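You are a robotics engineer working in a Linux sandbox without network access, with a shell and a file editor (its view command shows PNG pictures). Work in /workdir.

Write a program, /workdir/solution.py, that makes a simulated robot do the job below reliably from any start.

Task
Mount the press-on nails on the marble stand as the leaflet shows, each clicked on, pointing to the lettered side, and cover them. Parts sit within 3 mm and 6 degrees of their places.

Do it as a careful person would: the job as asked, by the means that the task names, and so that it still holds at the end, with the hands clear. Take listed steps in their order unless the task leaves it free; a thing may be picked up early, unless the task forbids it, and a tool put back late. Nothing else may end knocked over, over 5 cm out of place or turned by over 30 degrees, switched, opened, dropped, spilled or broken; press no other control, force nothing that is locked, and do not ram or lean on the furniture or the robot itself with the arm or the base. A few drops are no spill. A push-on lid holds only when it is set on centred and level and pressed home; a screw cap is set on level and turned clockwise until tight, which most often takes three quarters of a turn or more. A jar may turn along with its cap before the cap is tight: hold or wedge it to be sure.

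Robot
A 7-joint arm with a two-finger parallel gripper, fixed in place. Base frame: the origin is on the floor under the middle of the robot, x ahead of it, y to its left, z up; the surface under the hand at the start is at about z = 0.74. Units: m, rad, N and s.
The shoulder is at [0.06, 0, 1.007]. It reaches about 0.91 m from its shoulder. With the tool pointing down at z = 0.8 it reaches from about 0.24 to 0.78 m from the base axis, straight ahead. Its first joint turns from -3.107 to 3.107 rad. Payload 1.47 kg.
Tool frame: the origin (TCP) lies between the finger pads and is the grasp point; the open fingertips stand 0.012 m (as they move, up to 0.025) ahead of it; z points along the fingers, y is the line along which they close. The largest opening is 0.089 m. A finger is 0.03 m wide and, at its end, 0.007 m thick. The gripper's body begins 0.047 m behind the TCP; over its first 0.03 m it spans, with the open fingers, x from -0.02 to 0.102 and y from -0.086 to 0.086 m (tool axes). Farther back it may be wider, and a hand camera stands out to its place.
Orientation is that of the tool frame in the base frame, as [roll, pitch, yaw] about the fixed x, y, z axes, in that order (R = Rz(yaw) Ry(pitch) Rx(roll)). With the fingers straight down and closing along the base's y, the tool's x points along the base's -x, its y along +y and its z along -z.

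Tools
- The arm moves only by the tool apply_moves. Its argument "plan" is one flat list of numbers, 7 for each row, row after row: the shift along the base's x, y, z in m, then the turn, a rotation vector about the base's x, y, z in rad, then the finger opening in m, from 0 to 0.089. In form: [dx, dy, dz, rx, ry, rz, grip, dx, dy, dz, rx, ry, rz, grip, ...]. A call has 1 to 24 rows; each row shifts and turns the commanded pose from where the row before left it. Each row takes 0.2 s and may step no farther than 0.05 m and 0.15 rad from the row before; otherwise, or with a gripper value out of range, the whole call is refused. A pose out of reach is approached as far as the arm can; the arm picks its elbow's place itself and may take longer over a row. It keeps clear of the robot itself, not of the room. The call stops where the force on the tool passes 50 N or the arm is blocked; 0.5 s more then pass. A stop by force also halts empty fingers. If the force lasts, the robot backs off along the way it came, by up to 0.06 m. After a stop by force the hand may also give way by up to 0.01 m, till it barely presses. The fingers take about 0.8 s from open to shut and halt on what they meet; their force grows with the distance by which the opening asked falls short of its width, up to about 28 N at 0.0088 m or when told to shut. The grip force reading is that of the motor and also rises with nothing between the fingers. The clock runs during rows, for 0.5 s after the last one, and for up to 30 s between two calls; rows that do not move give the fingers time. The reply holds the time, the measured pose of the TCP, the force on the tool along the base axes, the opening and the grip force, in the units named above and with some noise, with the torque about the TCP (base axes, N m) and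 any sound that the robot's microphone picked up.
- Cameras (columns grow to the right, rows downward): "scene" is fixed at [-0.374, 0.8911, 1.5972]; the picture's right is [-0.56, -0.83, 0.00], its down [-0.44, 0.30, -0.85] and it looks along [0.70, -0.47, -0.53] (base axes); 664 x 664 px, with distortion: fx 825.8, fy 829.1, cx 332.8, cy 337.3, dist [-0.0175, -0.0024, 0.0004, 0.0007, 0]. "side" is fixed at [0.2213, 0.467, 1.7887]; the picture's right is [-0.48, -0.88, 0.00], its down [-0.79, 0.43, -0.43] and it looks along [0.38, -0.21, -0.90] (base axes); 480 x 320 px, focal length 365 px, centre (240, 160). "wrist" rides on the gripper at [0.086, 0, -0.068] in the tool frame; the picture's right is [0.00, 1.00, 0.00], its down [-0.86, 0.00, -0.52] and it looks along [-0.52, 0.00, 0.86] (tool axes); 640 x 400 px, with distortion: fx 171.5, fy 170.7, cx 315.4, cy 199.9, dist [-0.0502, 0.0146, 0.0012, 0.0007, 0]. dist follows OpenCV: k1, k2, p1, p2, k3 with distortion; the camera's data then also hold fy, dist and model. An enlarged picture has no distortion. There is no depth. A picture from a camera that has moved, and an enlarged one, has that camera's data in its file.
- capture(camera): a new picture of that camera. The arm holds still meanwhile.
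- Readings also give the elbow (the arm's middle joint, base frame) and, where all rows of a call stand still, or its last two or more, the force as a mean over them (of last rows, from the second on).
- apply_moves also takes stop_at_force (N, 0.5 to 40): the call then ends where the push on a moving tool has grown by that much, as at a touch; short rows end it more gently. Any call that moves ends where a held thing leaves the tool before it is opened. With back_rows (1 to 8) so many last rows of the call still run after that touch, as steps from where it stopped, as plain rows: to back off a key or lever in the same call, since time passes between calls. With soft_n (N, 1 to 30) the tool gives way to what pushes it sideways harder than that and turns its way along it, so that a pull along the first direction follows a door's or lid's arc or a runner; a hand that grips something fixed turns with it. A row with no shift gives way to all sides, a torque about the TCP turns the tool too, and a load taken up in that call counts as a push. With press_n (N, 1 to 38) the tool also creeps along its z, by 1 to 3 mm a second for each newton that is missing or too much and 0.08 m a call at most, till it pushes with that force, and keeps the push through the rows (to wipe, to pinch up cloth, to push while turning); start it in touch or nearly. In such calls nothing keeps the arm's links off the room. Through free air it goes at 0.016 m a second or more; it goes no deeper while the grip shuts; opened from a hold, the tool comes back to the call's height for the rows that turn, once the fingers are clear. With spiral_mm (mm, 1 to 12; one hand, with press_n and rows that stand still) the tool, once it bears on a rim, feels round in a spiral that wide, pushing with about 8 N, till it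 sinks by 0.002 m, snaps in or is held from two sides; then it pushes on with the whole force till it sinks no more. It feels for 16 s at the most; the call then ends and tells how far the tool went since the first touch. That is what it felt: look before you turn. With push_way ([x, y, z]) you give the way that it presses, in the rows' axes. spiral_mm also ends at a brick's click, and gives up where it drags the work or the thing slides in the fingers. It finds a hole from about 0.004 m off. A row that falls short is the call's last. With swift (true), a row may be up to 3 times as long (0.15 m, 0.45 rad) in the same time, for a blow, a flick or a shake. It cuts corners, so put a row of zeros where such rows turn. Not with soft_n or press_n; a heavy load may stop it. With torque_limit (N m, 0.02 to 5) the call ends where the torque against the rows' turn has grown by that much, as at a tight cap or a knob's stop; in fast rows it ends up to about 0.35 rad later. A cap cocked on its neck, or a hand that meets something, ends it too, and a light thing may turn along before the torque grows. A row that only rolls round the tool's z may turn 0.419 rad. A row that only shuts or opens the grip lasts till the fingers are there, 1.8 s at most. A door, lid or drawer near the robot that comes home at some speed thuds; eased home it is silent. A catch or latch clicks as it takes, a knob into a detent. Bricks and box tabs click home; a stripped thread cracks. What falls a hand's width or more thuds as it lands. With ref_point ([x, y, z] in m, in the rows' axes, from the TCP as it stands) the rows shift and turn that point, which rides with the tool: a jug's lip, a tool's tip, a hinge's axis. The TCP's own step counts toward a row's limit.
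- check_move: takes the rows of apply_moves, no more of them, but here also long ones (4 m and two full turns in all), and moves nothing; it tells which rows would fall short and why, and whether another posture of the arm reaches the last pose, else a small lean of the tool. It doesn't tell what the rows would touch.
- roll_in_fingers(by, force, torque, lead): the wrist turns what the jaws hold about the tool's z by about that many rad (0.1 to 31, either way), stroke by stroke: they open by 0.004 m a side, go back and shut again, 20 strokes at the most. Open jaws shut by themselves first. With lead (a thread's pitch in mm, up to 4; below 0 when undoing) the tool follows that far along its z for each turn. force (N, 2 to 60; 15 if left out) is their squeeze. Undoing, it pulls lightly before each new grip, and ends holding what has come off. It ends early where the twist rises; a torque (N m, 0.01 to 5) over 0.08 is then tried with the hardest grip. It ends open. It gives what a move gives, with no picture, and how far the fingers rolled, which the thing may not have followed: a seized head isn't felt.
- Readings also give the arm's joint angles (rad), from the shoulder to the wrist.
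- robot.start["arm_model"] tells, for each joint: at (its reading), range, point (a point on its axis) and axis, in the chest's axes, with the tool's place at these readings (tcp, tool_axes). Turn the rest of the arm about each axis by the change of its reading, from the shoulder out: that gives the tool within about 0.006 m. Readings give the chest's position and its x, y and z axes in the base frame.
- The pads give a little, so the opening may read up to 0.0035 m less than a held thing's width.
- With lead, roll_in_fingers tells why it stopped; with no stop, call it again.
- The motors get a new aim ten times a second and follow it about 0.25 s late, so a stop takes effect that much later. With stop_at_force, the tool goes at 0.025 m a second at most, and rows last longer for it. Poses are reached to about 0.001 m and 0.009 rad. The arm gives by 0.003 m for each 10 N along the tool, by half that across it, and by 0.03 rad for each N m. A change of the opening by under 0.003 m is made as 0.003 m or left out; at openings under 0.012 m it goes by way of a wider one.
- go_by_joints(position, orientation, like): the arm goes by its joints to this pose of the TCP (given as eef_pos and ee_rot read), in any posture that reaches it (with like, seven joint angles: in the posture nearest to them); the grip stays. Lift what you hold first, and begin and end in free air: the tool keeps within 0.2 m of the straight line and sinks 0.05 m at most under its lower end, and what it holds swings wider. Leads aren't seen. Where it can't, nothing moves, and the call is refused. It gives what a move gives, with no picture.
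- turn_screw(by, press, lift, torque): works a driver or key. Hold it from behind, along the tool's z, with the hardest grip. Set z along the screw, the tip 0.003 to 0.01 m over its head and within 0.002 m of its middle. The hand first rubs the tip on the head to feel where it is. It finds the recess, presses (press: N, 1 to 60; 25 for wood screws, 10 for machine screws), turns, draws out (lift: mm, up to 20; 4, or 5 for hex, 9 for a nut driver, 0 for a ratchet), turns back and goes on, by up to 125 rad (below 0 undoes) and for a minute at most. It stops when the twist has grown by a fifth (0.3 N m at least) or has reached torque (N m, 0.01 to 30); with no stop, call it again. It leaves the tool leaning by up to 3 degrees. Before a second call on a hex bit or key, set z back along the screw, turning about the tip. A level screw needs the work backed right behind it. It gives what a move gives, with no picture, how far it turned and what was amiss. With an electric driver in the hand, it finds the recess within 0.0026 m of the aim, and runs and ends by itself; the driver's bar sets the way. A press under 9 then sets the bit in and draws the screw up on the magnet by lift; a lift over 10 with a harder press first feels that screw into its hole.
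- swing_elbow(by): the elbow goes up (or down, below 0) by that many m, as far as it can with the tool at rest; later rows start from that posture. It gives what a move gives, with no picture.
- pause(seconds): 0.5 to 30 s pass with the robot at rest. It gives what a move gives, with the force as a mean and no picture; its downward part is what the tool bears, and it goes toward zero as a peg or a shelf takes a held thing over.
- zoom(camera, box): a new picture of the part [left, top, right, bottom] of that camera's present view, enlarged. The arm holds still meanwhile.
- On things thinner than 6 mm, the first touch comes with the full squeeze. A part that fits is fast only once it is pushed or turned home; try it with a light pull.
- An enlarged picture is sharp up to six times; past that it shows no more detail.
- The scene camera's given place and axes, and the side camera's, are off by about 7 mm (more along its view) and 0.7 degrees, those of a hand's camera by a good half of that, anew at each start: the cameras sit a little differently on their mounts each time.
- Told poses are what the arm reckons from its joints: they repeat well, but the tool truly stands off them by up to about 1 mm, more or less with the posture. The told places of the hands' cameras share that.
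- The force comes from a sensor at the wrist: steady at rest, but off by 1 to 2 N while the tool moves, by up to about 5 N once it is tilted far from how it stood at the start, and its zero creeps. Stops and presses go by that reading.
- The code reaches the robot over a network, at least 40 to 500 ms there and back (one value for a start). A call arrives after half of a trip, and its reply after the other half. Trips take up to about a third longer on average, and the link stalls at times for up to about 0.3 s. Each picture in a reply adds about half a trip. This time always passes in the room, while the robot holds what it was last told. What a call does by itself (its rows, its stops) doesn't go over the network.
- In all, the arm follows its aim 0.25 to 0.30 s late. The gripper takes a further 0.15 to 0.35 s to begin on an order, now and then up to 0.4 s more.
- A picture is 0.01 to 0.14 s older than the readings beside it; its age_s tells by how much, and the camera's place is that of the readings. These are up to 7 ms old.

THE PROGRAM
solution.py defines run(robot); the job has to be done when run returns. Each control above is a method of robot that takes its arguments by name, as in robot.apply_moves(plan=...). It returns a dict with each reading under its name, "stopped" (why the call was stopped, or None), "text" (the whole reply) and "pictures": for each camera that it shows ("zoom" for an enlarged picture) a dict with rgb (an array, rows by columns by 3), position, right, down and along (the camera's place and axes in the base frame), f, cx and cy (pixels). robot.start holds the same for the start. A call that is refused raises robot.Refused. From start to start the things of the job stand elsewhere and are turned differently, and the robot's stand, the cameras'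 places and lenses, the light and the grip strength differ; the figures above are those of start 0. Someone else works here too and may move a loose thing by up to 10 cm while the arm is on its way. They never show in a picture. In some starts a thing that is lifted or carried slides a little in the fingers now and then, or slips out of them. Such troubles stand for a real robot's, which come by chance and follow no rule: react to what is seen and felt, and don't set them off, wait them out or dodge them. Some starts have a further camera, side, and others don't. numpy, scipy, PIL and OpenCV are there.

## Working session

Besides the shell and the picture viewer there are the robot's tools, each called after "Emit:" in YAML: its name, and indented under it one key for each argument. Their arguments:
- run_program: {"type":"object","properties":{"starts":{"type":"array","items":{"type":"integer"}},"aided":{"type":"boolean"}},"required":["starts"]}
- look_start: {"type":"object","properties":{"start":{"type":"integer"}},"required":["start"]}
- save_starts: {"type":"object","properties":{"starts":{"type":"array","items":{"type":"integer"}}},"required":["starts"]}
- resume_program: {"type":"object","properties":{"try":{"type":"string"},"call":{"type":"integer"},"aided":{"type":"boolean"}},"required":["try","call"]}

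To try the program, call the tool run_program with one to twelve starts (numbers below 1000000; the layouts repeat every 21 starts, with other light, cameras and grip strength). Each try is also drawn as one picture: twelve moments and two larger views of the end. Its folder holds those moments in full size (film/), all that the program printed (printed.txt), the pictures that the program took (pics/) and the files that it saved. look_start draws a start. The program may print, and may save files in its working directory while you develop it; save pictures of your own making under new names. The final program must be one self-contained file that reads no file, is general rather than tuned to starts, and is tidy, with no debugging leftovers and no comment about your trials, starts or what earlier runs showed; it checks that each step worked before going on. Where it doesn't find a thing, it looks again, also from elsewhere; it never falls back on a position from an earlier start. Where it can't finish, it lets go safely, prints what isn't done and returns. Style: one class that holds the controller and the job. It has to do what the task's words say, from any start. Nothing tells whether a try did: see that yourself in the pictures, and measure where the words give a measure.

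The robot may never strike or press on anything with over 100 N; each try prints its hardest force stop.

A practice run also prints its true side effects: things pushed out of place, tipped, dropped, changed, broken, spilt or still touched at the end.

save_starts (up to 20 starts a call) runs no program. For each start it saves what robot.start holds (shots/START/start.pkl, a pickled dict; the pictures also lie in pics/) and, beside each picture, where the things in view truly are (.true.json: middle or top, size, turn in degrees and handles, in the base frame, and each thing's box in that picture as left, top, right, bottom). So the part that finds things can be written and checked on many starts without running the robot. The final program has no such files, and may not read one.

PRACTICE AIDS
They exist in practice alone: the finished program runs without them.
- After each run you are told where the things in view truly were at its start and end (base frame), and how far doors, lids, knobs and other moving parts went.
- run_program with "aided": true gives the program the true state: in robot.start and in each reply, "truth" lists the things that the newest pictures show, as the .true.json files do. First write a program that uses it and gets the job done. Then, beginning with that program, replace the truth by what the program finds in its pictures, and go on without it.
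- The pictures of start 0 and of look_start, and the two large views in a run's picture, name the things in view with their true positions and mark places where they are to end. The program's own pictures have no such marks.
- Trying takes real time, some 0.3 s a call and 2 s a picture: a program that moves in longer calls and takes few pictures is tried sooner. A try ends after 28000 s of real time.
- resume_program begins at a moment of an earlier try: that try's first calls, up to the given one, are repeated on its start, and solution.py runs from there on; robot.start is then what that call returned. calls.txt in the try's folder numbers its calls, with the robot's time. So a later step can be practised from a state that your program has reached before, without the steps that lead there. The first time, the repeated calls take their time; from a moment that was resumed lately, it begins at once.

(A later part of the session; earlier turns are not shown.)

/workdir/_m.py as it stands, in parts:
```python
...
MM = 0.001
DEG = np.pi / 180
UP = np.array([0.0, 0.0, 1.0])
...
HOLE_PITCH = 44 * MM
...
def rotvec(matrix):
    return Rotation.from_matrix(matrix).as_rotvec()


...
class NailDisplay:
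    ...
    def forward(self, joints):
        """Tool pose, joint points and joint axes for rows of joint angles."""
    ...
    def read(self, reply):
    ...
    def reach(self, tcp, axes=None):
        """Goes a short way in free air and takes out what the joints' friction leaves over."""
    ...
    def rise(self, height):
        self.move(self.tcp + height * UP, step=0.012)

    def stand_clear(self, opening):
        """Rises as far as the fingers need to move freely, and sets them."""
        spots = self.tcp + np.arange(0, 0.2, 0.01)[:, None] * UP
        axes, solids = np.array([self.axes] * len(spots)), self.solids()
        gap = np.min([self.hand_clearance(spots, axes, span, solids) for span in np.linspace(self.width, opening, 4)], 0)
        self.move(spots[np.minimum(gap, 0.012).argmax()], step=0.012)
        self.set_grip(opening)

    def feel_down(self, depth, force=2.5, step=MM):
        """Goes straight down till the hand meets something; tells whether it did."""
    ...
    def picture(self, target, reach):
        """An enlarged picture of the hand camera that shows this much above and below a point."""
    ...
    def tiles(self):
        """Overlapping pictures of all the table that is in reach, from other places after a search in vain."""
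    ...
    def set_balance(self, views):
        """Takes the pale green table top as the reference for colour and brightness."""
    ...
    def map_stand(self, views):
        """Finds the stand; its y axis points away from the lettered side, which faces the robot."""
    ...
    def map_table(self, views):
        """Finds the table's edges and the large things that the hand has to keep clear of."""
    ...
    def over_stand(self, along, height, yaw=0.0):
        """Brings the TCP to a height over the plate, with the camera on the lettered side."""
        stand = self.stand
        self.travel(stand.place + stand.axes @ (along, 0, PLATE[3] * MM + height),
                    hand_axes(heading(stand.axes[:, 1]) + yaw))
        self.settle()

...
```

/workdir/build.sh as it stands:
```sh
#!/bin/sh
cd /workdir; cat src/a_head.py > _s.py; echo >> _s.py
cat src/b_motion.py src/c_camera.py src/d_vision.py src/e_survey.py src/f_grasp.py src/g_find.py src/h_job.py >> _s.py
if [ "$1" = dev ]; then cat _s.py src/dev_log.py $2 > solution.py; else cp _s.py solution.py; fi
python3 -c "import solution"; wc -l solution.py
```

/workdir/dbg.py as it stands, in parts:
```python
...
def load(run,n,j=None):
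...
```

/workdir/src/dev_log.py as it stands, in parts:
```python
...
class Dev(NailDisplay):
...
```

View /workdir/m.png

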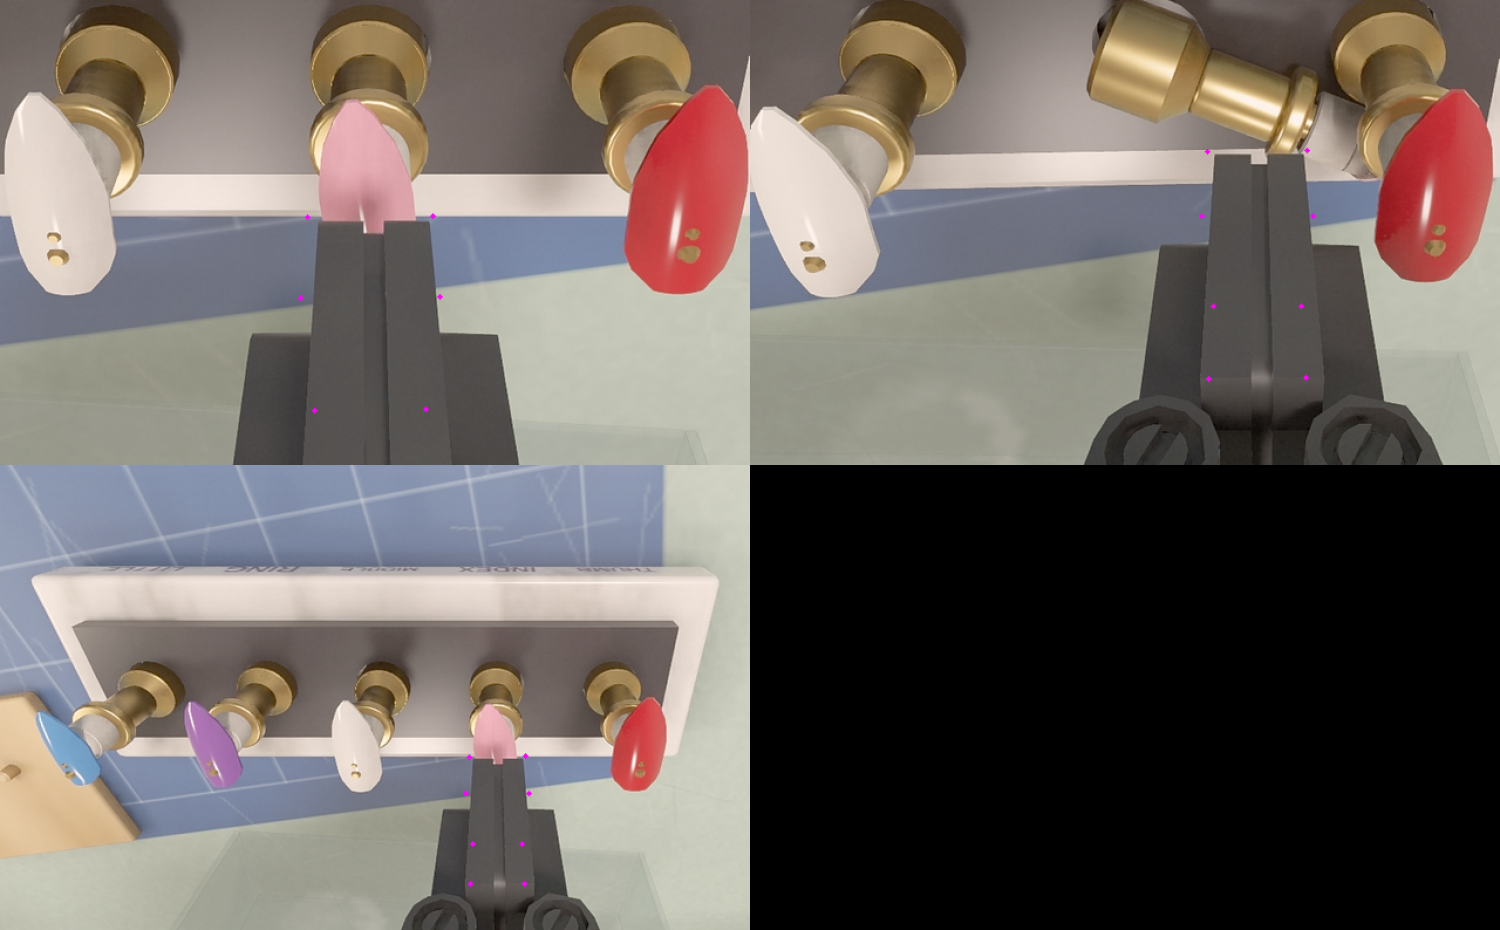

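```bash
cd /workdir; cat > src/x_comp.py <<'EOF'

def work(self):
    self.haze=90; views=list(self.tiles()); self.set_balance(views); self.map_table(views); self.map_stand(views)
    self.stand_clear(0); data=[]
    for along in (HOLE_PITCH*1.5,-HOLE_PITCH*1.5):
        self.over_stand(along,0.11); self.picture(self.tcp+.02*self.axes[:,2],.02); self.reach(self.tcp-0.072*UP); self.feel_down(.026)
        u=np.zeros(6); rec=[]
        def go(d):
            nonlocal u
            d=np.array(d,float)*np.repeat([MM,DEG],3); r=self.robot.apply_moves(plan=[*map(float,d),0.]); r2=self.robot.pause(seconds=.7); self.read(r2); u=u+d
            rec.append(dict(u=u.copy(),tcp=self.tcp,axes=self.axes,q=self.joints,f=self.force,m=np.array(r2['moment']),f0=np.array(r['ft_force']),tcp0=np.array(r['eef_pos']),stop=r['stopped'],t=r2['time']))
        go([0]*6)
        for i in range(4): go([-1.5,0,-3,0,0,0])
        for d in ([2,0,0,0,0,0],[-4,0,0,0,0,0],[2,2,0,0,0,0],[0,-4,0,0,0,0],[0,2,0,0,1,0],[0,0,0,0,-2,0],[0,0,0,1,1,0],[0,0,0,-1,0,0],[0]*6): go(d)
        for i in range(4): go([1.5,0,3,0,0,0])
        data.append(rec); self.rise(.08)
    pickle.dump(data,open('comp.pkl','wb'))
Dev.work=work
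EOF
./build.sh dev src/x_comp.py
```

```text
1587 solution.py
```

Emit:
run_program:
  starts: [0,1,2,3]
  aided: true

```text
start 0: the program ran to its end; ended at 179 s after 134 calls; force stops 0; side effects: none; picture: runs/015_start0/film.png
truly, at the start (base frame, m): marble nail stand middle [0.512, 0.156, 0.753], turned -86.0 degrees; nail tip holder middle [0.464, 0.522, 0.749], turned 89.0 degrees; nail tip holder middle [0.477, 0.578, 0.763], turned 12.0 degrees; nail tip holder middle [0.54, 0.455, 0.771], turned -90.0 degrees; nail tip holder middle [0.596, 0.674, 0.763], turned -117.0 degrees; nail tip holder middle [0.471, 0.437, 0.749], turned -94.0 degrees; clear dust cover middle [0.628, 0.17, 0.782], turned -95.0 degrees; red press-on nail middle [0.583, -0.226, 0.756], turned -26.0 degrees; pink press-on nail middle [0.587, -0.152, 0.754], turned -87.0 degrees; white press-on nail middle [0.716, -0.173, 0.748], turned -109.0 degrees; purple press-on nail middle [0.538, -0.145, 0.756], turned -90.0 degrees; blue press-on nail middle [0.428, -0.076, 0.746], turned 125.0 degrees; nail tip board middle [0.55, -0.145, 0.747], turned -90.0 degrees
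truly, at the end (base frame, m): marble nail stand middle [0.512, 0.156, 0.753], turned -86.0 degrees; nail tip holder middle [0.464, 0.522, 0.749], turned 89.0 degrees; nail tip holder middle [0.477, 0.578, 0.763], turned 12.0 degrees; nail tip holder middle [0.54, 0.455, 0.771], turned -90.0 degrees; nail tip holder middle [0.596, 0.674, 0.763], turned -117.0 degrees; nail tip holder middle [0.471, 0.437, 0.749], turned -94.0 degrees; clear dust cover middle [0.628, 0.17, 0.782], turned -95.0 degrees; red press-on nail middle [0.583, -0.226, 0.756], turned -26.0 degrees; pink press-on nail middle [0.587, -0.152, 0.754], turned -87.0 degrees; white press-on nail middle [0.716, -0.173, 0.748], turned -109.0 degrees; purple press-on nail middle [0.538, -0.145, 0.756], turned -90.0 degrees; blue press-on nail middle [0.428, -0.076, 0.746], turned 125.0 degrees; tip holder board middle [0.55, 0.455, 0.744], turned -90.0 degrees; nail display leaflet middle [0.817, 0.191, 0.873], turned -83.0 degrees; nail tip board middle [0.55, -0.145, 0.747], turned -90.0 degrees
t 179 calls 134 pics 9 cpu 3

start 1: the program ran to its end; ended at 162 s after 135 calls; force stops 0; side effects: none; picture: runs/015_start1/film.png
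truly, at the start (base frame, m): marble nail stand middle [0.552, 0.1, 0.753], turned -89.0 degrees; nail tip holder middle [0.46, 0.28, 0.763], turned 23.0 degrees; nail tip holder middle [0.483, 0.502, 0.749], turned -91.0 degrees; nail tip holder middle [0.553, 0.385, 0.771], turned -94.0 degrees; nail tip holder middle [0.732, 0.351, 0.763], turned -154.0 degrees; nail tip holder middle [0.477, 0.375, 0.749], turned -83.0 degrees; clear dust cover middle [0.64, 0.105, 0.782], turned -90.0 degrees; red press-on nail middle [0.599, -0.331, 0.756], turned -73.0 degrees; pink press-on nail middle [0.441, 0.094, 0.748], turned 116.0 degrees; white press-on nail middle [0.608, -0.277, 0.756], turned 176.0 degrees; purple press-on nail middle [0.554, -0.215, 0.756], turned -91.0 degrees; blue press-on nail middle [0.585, -0.176, 0.754], turned 13.0 degrees; tip holder board middle [0.563, 0.384, 0.744], turned -94.0 degrees
truly, at the end (base frame, m): marble nail stand middle [0.552, 0.1, 0.753], turned -89.0 degrees; nail tip holder middle [0.46, 0.28, 0.763], turned 23.0 degrees; nail tip holder middle [0.483, 0.502, 0.749], turned -91.0 degrees; nail tip holder middle [0.553, 0.385, 0.771], turned -94.0 degrees; nail tip holder middle [0.732, 0.351, 0.763], turned -154.0 degrees; nail tip holder middle [0.477, 0.375, 0.749], turned -83.0 degrees; clear dust cover middle [0.64, 0.105, 0.782], turned -90.0 degrees; red press-on nail middle [0.599, -0.331, 0.756], turned -73.0 degrees; pink press-on nail middle [0.441, 0.094, 0.748], turned 116.0 degrees; white press-on nail middle [0.608, -0.277, 0.756], turned 176.0 degrees; purple press-on nail middle [0.554, -0.215, 0.756], turned -91.0 degrees; blue press-on nail middle [0.585, -0.176, 0.754], turned 13.0 degrees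; tip holder board middle [0.563, 0.384, 0.744], turned -94.0 degrees; nail display leaflet middle [0.838, 0.092, 0.873], turned -97.0 degrees; nail tip board middle [0.566, -0.215, 0.747], turned -91.0 degrees
t 162 calls 135 pics 9 cpu 3

start 2: the program ran to its end; ended at 203 s after 134 calls; force stops 0; side effects: none; picture: runs/015_start2/film.png
truly, at the start (base frame, m): marble nail stand middle [0.535, -0.011, 0.753], turned -86.0 degrees; nail tip holder middle [0.543, 0.24, 0.771], turned 101.0 degrees; nail tip holder middle [0.653, 0.208, 0.763], turned 3.0 degrees; nail tip holder middle [0.519, 0.283, 0.771], turned -90.0 degrees; nail tip holder middle [0.745, 0.258, 0.763], turned 96.0 degrees; nail tip holder middle [0.62, 0.435, 0.763], turned -67.0 degrees; clear dust cover middle [0.642, -0.001, 0.782], turned -92.0 degrees; red press-on nail middle [0.767, -0.256, 0.748], turned 135.0 degrees; pink press-on nail middle [0.454, -0.118, 0.748], turned -8.0 degrees; white press-on nail middle [0.576, -0.413, 0.756], turned -144.0 degrees; purple press-on nail middle [0.545, -0.295, 0.756], turned -92.0 degrees; blue press-on nail middle [0.533, -0.227, 0.754], turned -140.0 degrees; tip holder board middle [0.529, 0.283, 0.744], turned -90.0 degrees; nail display leaflet middle [0.813, 0.002, 0.873], turned -82.0 degrees
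truly, at the end (base frame, m): marble nail stand middle [0.535, -0.011, 0.753], turned -86.0 degrees; nail tip holder middle [0.543, 0.24, 0.771], turned 101.0 degrees; nail tip holder middle [0.653, 0.208, 0.763], turned 3.0 degrees; nail tip holder middle [0.519, 0.283, 0.771], turned -90.0 degrees; nail tip holder middle [0.745, 0.258, 0.763], turned 96.0 degrees; nail tip holder middle [0.62, 0.435, 0.763], turned -67.0 degrees; clear dust cover middle [0.642, -0.001, 0.782], turned -92.0 degrees; red press-on nail middle [0.767, -0.256, 0.748], turned 135.0 degrees; pink press-on nail middle [0.454, -0.118, 0.748], turned -8.0 degrees; white press-on nail middle [0.576, -0.413, 0.756], turned -144.0 degrees; purple press-on nail middle [0.545, -0.295, 0.756], turned -92.0 degrees; blue press-on nail middle [0.533, -0.227, 0.754], turned -140.0 degrees; tip holder board middle [0.529, 0.283, 0.744], turned -90.0 degrees; nail display leaflet middle [0.813, 0.002, 0.873], turned -82.0 degrees; nail tip board middle [0.557, -0.295, 0.747], turned -92.0 degrees
t 203 calls 134 pics 9 cpu 3

start 3: the program ran to its end; ended at 151 s after 129 calls; force stops 0; side effects: none; picture: runs/015_start3/film.png
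truly, at the start (base frame, m): marble nail stand middle [0.517, 0.16, 0.753], turned -100.0 degrees; nail tip holder middle [0.481, 0.571, 0.749], turned 86.0 degrees; nail tip holder middle [0.592, 0.589, 0.771], turned 154.0 degrees; nail tip holder middle [0.563, 0.484, 0.771], turned -84.0 degrees; nail tip holder middle [0.761, 0.409, 0.763], turned -118.0 degrees; nail tip holder middle [0.411, 0.475, 0.763], turned -38.0 degrees; clear dust cover middle [0.656, 0.149, 0.782], turned -104.0 degrees; red press-on nail middle [0.589, -0.226, 0.756], turned 17.0 degrees; pink press-on nail middle [0.61, -0.009, 0.746], turned 56.0 degrees; white press-on nail middle [0.65, -0.362, 0.748], turned 54.0 degrees; purple press-on nail middle [0.538, -0.145, 0.756], turned -90.0 degrees; blue press-on nail middle [0.416, 0.014, 0.746], turned 0.0 degrees; nail tip board middle [0.55, -0.145, 0.747], turned -90.0 degrees
truly, at the end (base frame, m): marble nail stand middle [0.517, 0.16, 0.753], turned -100.0 degrees; nail tip holder middle [0.481, 0.571, 0.749], turned 86.0 degrees; nail tip holder middle [0.592, 0.589, 0.771], turned 154.0 degrees; nail tip holder middle [0.563, 0.484, 0.771], turned -84.0 degrees; nail tip holder middle [0.761, 0.409, 0.763], turned -118.0 degrees; nail tip holder middle [0.411, 0.475, 0.763], turned -38.0 degrees; clear dust cover middle [0.656, 0.149, 0.782], turned -104.0 degrees; red press-on nail middle [0.589, -0.226, 0.756], turned 17.0 degrees; pink press-on nail middle [0.61, -0.009, 0.746], turned 56.0 degrees; white press-on nail middle [0.65, -0.362, 0.748], turned 54.0 degrees; purple press-on nail middle [0.538, -0.145, 0.756], turned -90.0 degrees; blue press-on nail middle [0.416, 0.014, 0.746], turned 0.0 degrees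; tip holder board middle [0.573, 0.485, 0.744], turned -84.0 degrees; nail display leaflet middle [0.835, 0.156, 0.873], turned -92.0 degrees; nail tip board middle [0.55, -0.145, 0.747], turned -90.0 degrees
t 151 calls 129 pics 9 cpu 3
```

```bash
cd /workdir; cat > u4.py <<'EOF'
from dbg import *
from scipy.optimize import nnls
A=[];B=[]
for s in range(4):
    j,v=load('015_start%d'%s,8); a=[];b=[]
    for k,rec in enumerate(pickle.load(open('runs/015_start%d/comp.pkl'%s,'rb'))):
        r0=rec[0]
        if s in(0,) and k==0:
            print(r0['q'])
            for r in rec: print((r['u']/np.repeat([MM,DEG],3)).round(1),((r['tcp']-r0['tcp'])*1e3).round(1),(rotvec(r['axes']@r0['axes'].T)/DEG).round(2),r['f'],r['m'],r['f0'][2])
        for r in rec[1:-1]:
            d=np.r_[r['tcp']-r0['tcp'],rotvec(r['axes']@r0['axes'].T)]-(r['u']-r0['u']); W=np.r_[r['f']-r0['f'],r['m']-r0['m']]
            at,_,P,D=j.forward(r['q'][None]); J=np.c_[np.cross(D[0],at[0]-P[0]),D[0]].T
            w=np.repeat([1,.15],3); a.append(J*(J.T@W)*w[:,None]); b.append(d*w)
    a=np.vstack(a); b=np.concatenate(b); c=nnls(a,b)[0]; print(s,c*1e3,((a@c-b).reshape(-1,6).std(0)*1e3)); A.append(a); B.append(b)
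a=np.vstack(A); b=np.concatenate(B); c=nnls(a,b)[0]; print(c*1e3,(a@c-b).reshape(-1,6).std(0)*1e3); print((J*c)@J.T*1e3)
EOF
python3 u4.py
```

```text
[ 2.14 -0.81 -1.86  2.18 -1.    0.97 -2.34]
[0. 0. 0. 0. 0. 0.] [0. 0. 0.] [0. 0. 0.] [0.1 0.2 0. ] [-0.04  0.01  0.01] 0.0
[-1.5  0.  -3.   0.   0.   0. ] [0. 0. 0.] [ 0.01 -0.11  0.  ] [ 0.7 -0.1  5.8] [-0.1   0.09 -0.01] 5.9
[-3.  0. -6.  0.  0.  0.] [0. 0. 0.] [0. 0. 0.] [-0.3 -2.2 12.1] [-0.12  0.2   0.03] 12.2
[-4.5  0.  -9.   0.   0.   0. ] [-0.1  0.   0. ] [-0.03 -0.18 -0.  ] [ 1.7 -3.4 17.4] [-0.16  0.23  0.08] 17.5
[ -6.   0. -12.   0.   0.   0.] [-0.1  0.   0.1] [-0.08 -0.41 -0.06] [ 2.2 -3.9 22.6] [-0.17  0.28  0.1 ] 22.7
[ -4.   0. -12.   0.   0.   0.] [0.  0.1 0. ] [-0.11 -0.01  0.  ] [-2.2 -3.9 24.2] [-0.16  0.43  0.05] 24.0
[ -8.   0. -12.   0.   0.   0.] [-0.2  0.1  0.1] [-0.01 -0.63 -0.  ] [ 5.5 -3.1 21.8] [-0.1   0.23  0.1 ] 22.2
[ -6.   2. -12.   0.   0.   0.] [-0.1  0.2  0. ] [-0.21 -0.25 -0.  ] [ 1.4 -7.4 23.9] [-0.15  0.38  0.13] 24.0
[ -6.  -2. -12.   0.   0.   0.] [-0.2  0.1  0.1] [ 0.05 -0.51  0.  ] [ 4.  -0.2 21.7] [-0.16  0.24  0.  ] 21.4
[ -6.   0. -12.   0.   1.   0.] [0.  0.2 0. ] [-0.06 -0.   -0.11] [ 0.6 -3.3 22.7] [-0.12 -0.28 -0.08] 21.7
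[ -6.   0. -12.   0.  -1.   0.] [-0.4  0.2  0.2] [-0.04 -0.98 -0.23] [ 2.5 -4.  23.8] [-0.07  0.37  0.07] 23.7
[ -6.   0. -12.   1.   0.   0.] [-0.1  0.   0.1] [ 0.6  -0.13 -0.23] [ 2.6 -3.6 22.7] [-0.21  0.29  0.09] 22.4
[ -6.   0. -12.   0.   0.   0.] [-0.2  0.3  0.1] [ 0.03 -0.28 -0.23] [ 2.9 -3.6 22.4] [-0.17  0.35  0.07] 22.6
[ -6.   0. -12.   0.   0.   0.] [-0.2  0.3  0.1] [ 0.03 -0.28 -0.23] [ 2.8 -3.4 22.3] [-0.22  0.32  0.07] 22.8
[-4.5  0.  -9.   0.   0.   0. ] [-0.1  0.3  0. ] [ 0.02 -0.17 -0.23] [ 2.1 -3.4 16.9] [-0.16  0.24  0.07] 17.0
[-3.  0. -6.  0.  0.  0.] [-0.1  0.3  0. ] [-0.03 -0.18 -0.23] [ 1.7 -0.7 11. ] [-0.13  0.21  0.01] 10.8
[-1.5  0.  -3.   0.   0.   0. ] [0.  0.3 0. ] [-0.04 -0.12 -0.11] [ 1.  -0.2  5.5] [-0.09  0.13  0.  ] 5.1
[-0.  0. -0.  0.  0.  0.] [0.  0.3 0. ] [ 0.07  0.01 -0.23] [0.5 0.2 0.1] [-0.04  0.08  0.  ] 0.1
0 [3.   3.12 3.43 0.75 0.   0.   0.  ] [0.73 1.01 0.75 0.38 0.9  0.61]
1 [1.9  3.25 2.46 0.95 0.   0.   0.  ] [0.62 0.75 0.62 0.35 0.77 0.32]
2 [1.7  3.31 2.46 1.11 0.   0.   0.  ] [0.55 0.5  0.62 0.41 0.74 0.31]
3 [ 5.45  2.27  4.36  0.57  0.    0.   29.38] [0.76 1.2  1.2  0.72 0.9  0.54]
[1.76 3.18 2.66 1.   0.   0.   0.  ] [0.63 0.74 1.17 0.49 0.83 0.46]
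[[ 0.42 -0.34  0.22 -0.27 -0.72 -0.83]
 [-0.34  0.93  0.28  0.93 -0.14  1.6 ]
 [ 0.22  0.28  0.6   0.2  -1.24  0.41]
 [-0.27  0.93  0.2   2.15  0.55  0.88]
 [-0.72 -0.14 -1.24  0.55  3.1  -0.26]
 [-0.83  1.6   0.41  0.88 -0.26  3.34]]
```

```bash
cd /workdir; cat > u4.py <<'EOF'
from dbg import *
from scipy.optimize import least_squares
data=[]
for s in range(4):
    j,v=load('015_start%d'%s,8)
    for k,rec in enumerate(pickle.load(open('runs/015_start%d/comp.pkl'%s,'rb'))):
        r0=rec[0]
        for r in rec[1:-1]:
            d=np.r_[r['tcp']-r0['tcp'],rotvec(r['axes']@r0['axes'].T)]-(r['u']-r0['u']); W=np.r_[r['f']-r0['f'],r['m']-r0['m']]
            at,_,P,D=j.forward(r['q'][None]); J=np.c_[np.cross(D[0],at[0]-P[0]),D[0]].T; data.append((s,J,d,W))
        print(s,r0['q'],rec[4]['f'],rec[4]['m'])
def C(p,J): return (J*p[:7])@J.T+np.diag([p[7],p[7],p[8],p[9],p[9],p[9]])
def res(p,S=range(4)): return np.concatenate([(np.linalg.solve(C(p*1e-3,J),d)-W)*np.repeat([1,10],3) for s,J,d,W in data if s in S])
p0=np.array([1,1,1,1,2,2,2,.15,.3,30.])
for S in ([0],[1],[2],[3],range(4)):
    r=least_squares(res,p0,bounds=(1e-3,100),args=(S,),loss='soft_l1'); print(r.x,r.fun.reshape(-1,6).std(0))
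r=least_squares(lambda q:res(np.r_[[q[0]]*4,[q[1]]*3,.15,.3,30]),[1,2],bounds=(1e-3,100),loss='soft_l1'); print(r.x,r.fun.reshape(-1,6).std(0))
print(C(np.r_[[r.x[0]]*4,[r.x[1]]*3,.15,.3,30],data[0][1]))
EOF
python3 u4.py
```

```text
0 [ 2.14 -0.81 -1.86  2.18 -1.    0.97 -2.34] [ 2.2 -3.9 22.6] [-0.17  0.28  0.1 ]
0 [ 2.52 -0.85 -1.93  2.04 -0.99  1.   -2.11] [ 3.2 -5.3 22.2] [-0.2   0.32  0.09]
1 [ 2.1  -0.85 -1.92  2.07 -0.99  0.99 -2.44] [ 4.4 -1.2 20. ] [-0.01  0.27  0.  ]
1 [ 2.43 -0.89 -1.95  1.97 -1.    1.04 -2.2 ] [ 4.4 -2.9 19.4] [-0.11  0.23  0.08]
2 [ 1.77 -1.17 -1.7   2.07 -1.27  1.28 -2.59] [ 5.7 -0.8 18.5] [0.04 0.09 0.01]
2 [ 2.01 -1.08 -1.73  2.13 -1.21  1.2  -2.33] [ 4.  -2.2 19.8] [-0.01  0.17  0.06]
3 [ 2.12 -0.79 -1.84  2.22 -1.    0.95 -2.07] [ 1.1 -5.7 23.8] [0.03 0.26 0.06]
3 [ 2.56 -0.88 -1.96  1.97 -0.98  1.03 -1.9 ] [ 3.9 -4.1 19.8] [-0.1   0.14  0.08]
[ 0.82  0.99  1.41  1.14  0.    3.31 24.54  0.19  0.3  33.56] [0.86 0.6  0.52 0.68 0.81 0.49]
[  0.92   0.78   1.13   1.13   3.97   2.52 100.     0.17   0.34  35.64] [0.78 0.68 0.42 0.77 0.72 0.38]
[  0.85   0.     1.01   1.11   6.02   2.55 100.     0.13   0.4   39.44] [0.95 0.75 0.53 0.62 0.72 0.36]
[ 3.14  1.25  2.28  0.54  1.57  6.62  0.    0.19  0.26 51.98] [0.88 0.7  0.54 0.65 0.75 0.36]
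[ 1.28  0.98  1.48  1.09  0.65  2.11 38.62  0.18  0.3  36.91] [1.03 0.93 0.55 0.7  0.81 0.39]
[1.21 1.85] [0.97 0.93 0.67 0.79 0.93 0.59]
[[ 0.52 -0.1   0.2   0.08 -0.86 -0.32]
 [-0.1   0.75  0.1   0.72 -0.14  0.91]
 [ 0.2   0.1   0.53  0.12 -0.64  0.06]
 [ 0.08  0.72  0.12 32.68 -0.13 -0.32]
 [-0.86 -0.14 -0.64 -0.13 32.91 -0.58]
 [-0.32  0.91  0.06 -0.32 -0.58 34.81]]
```

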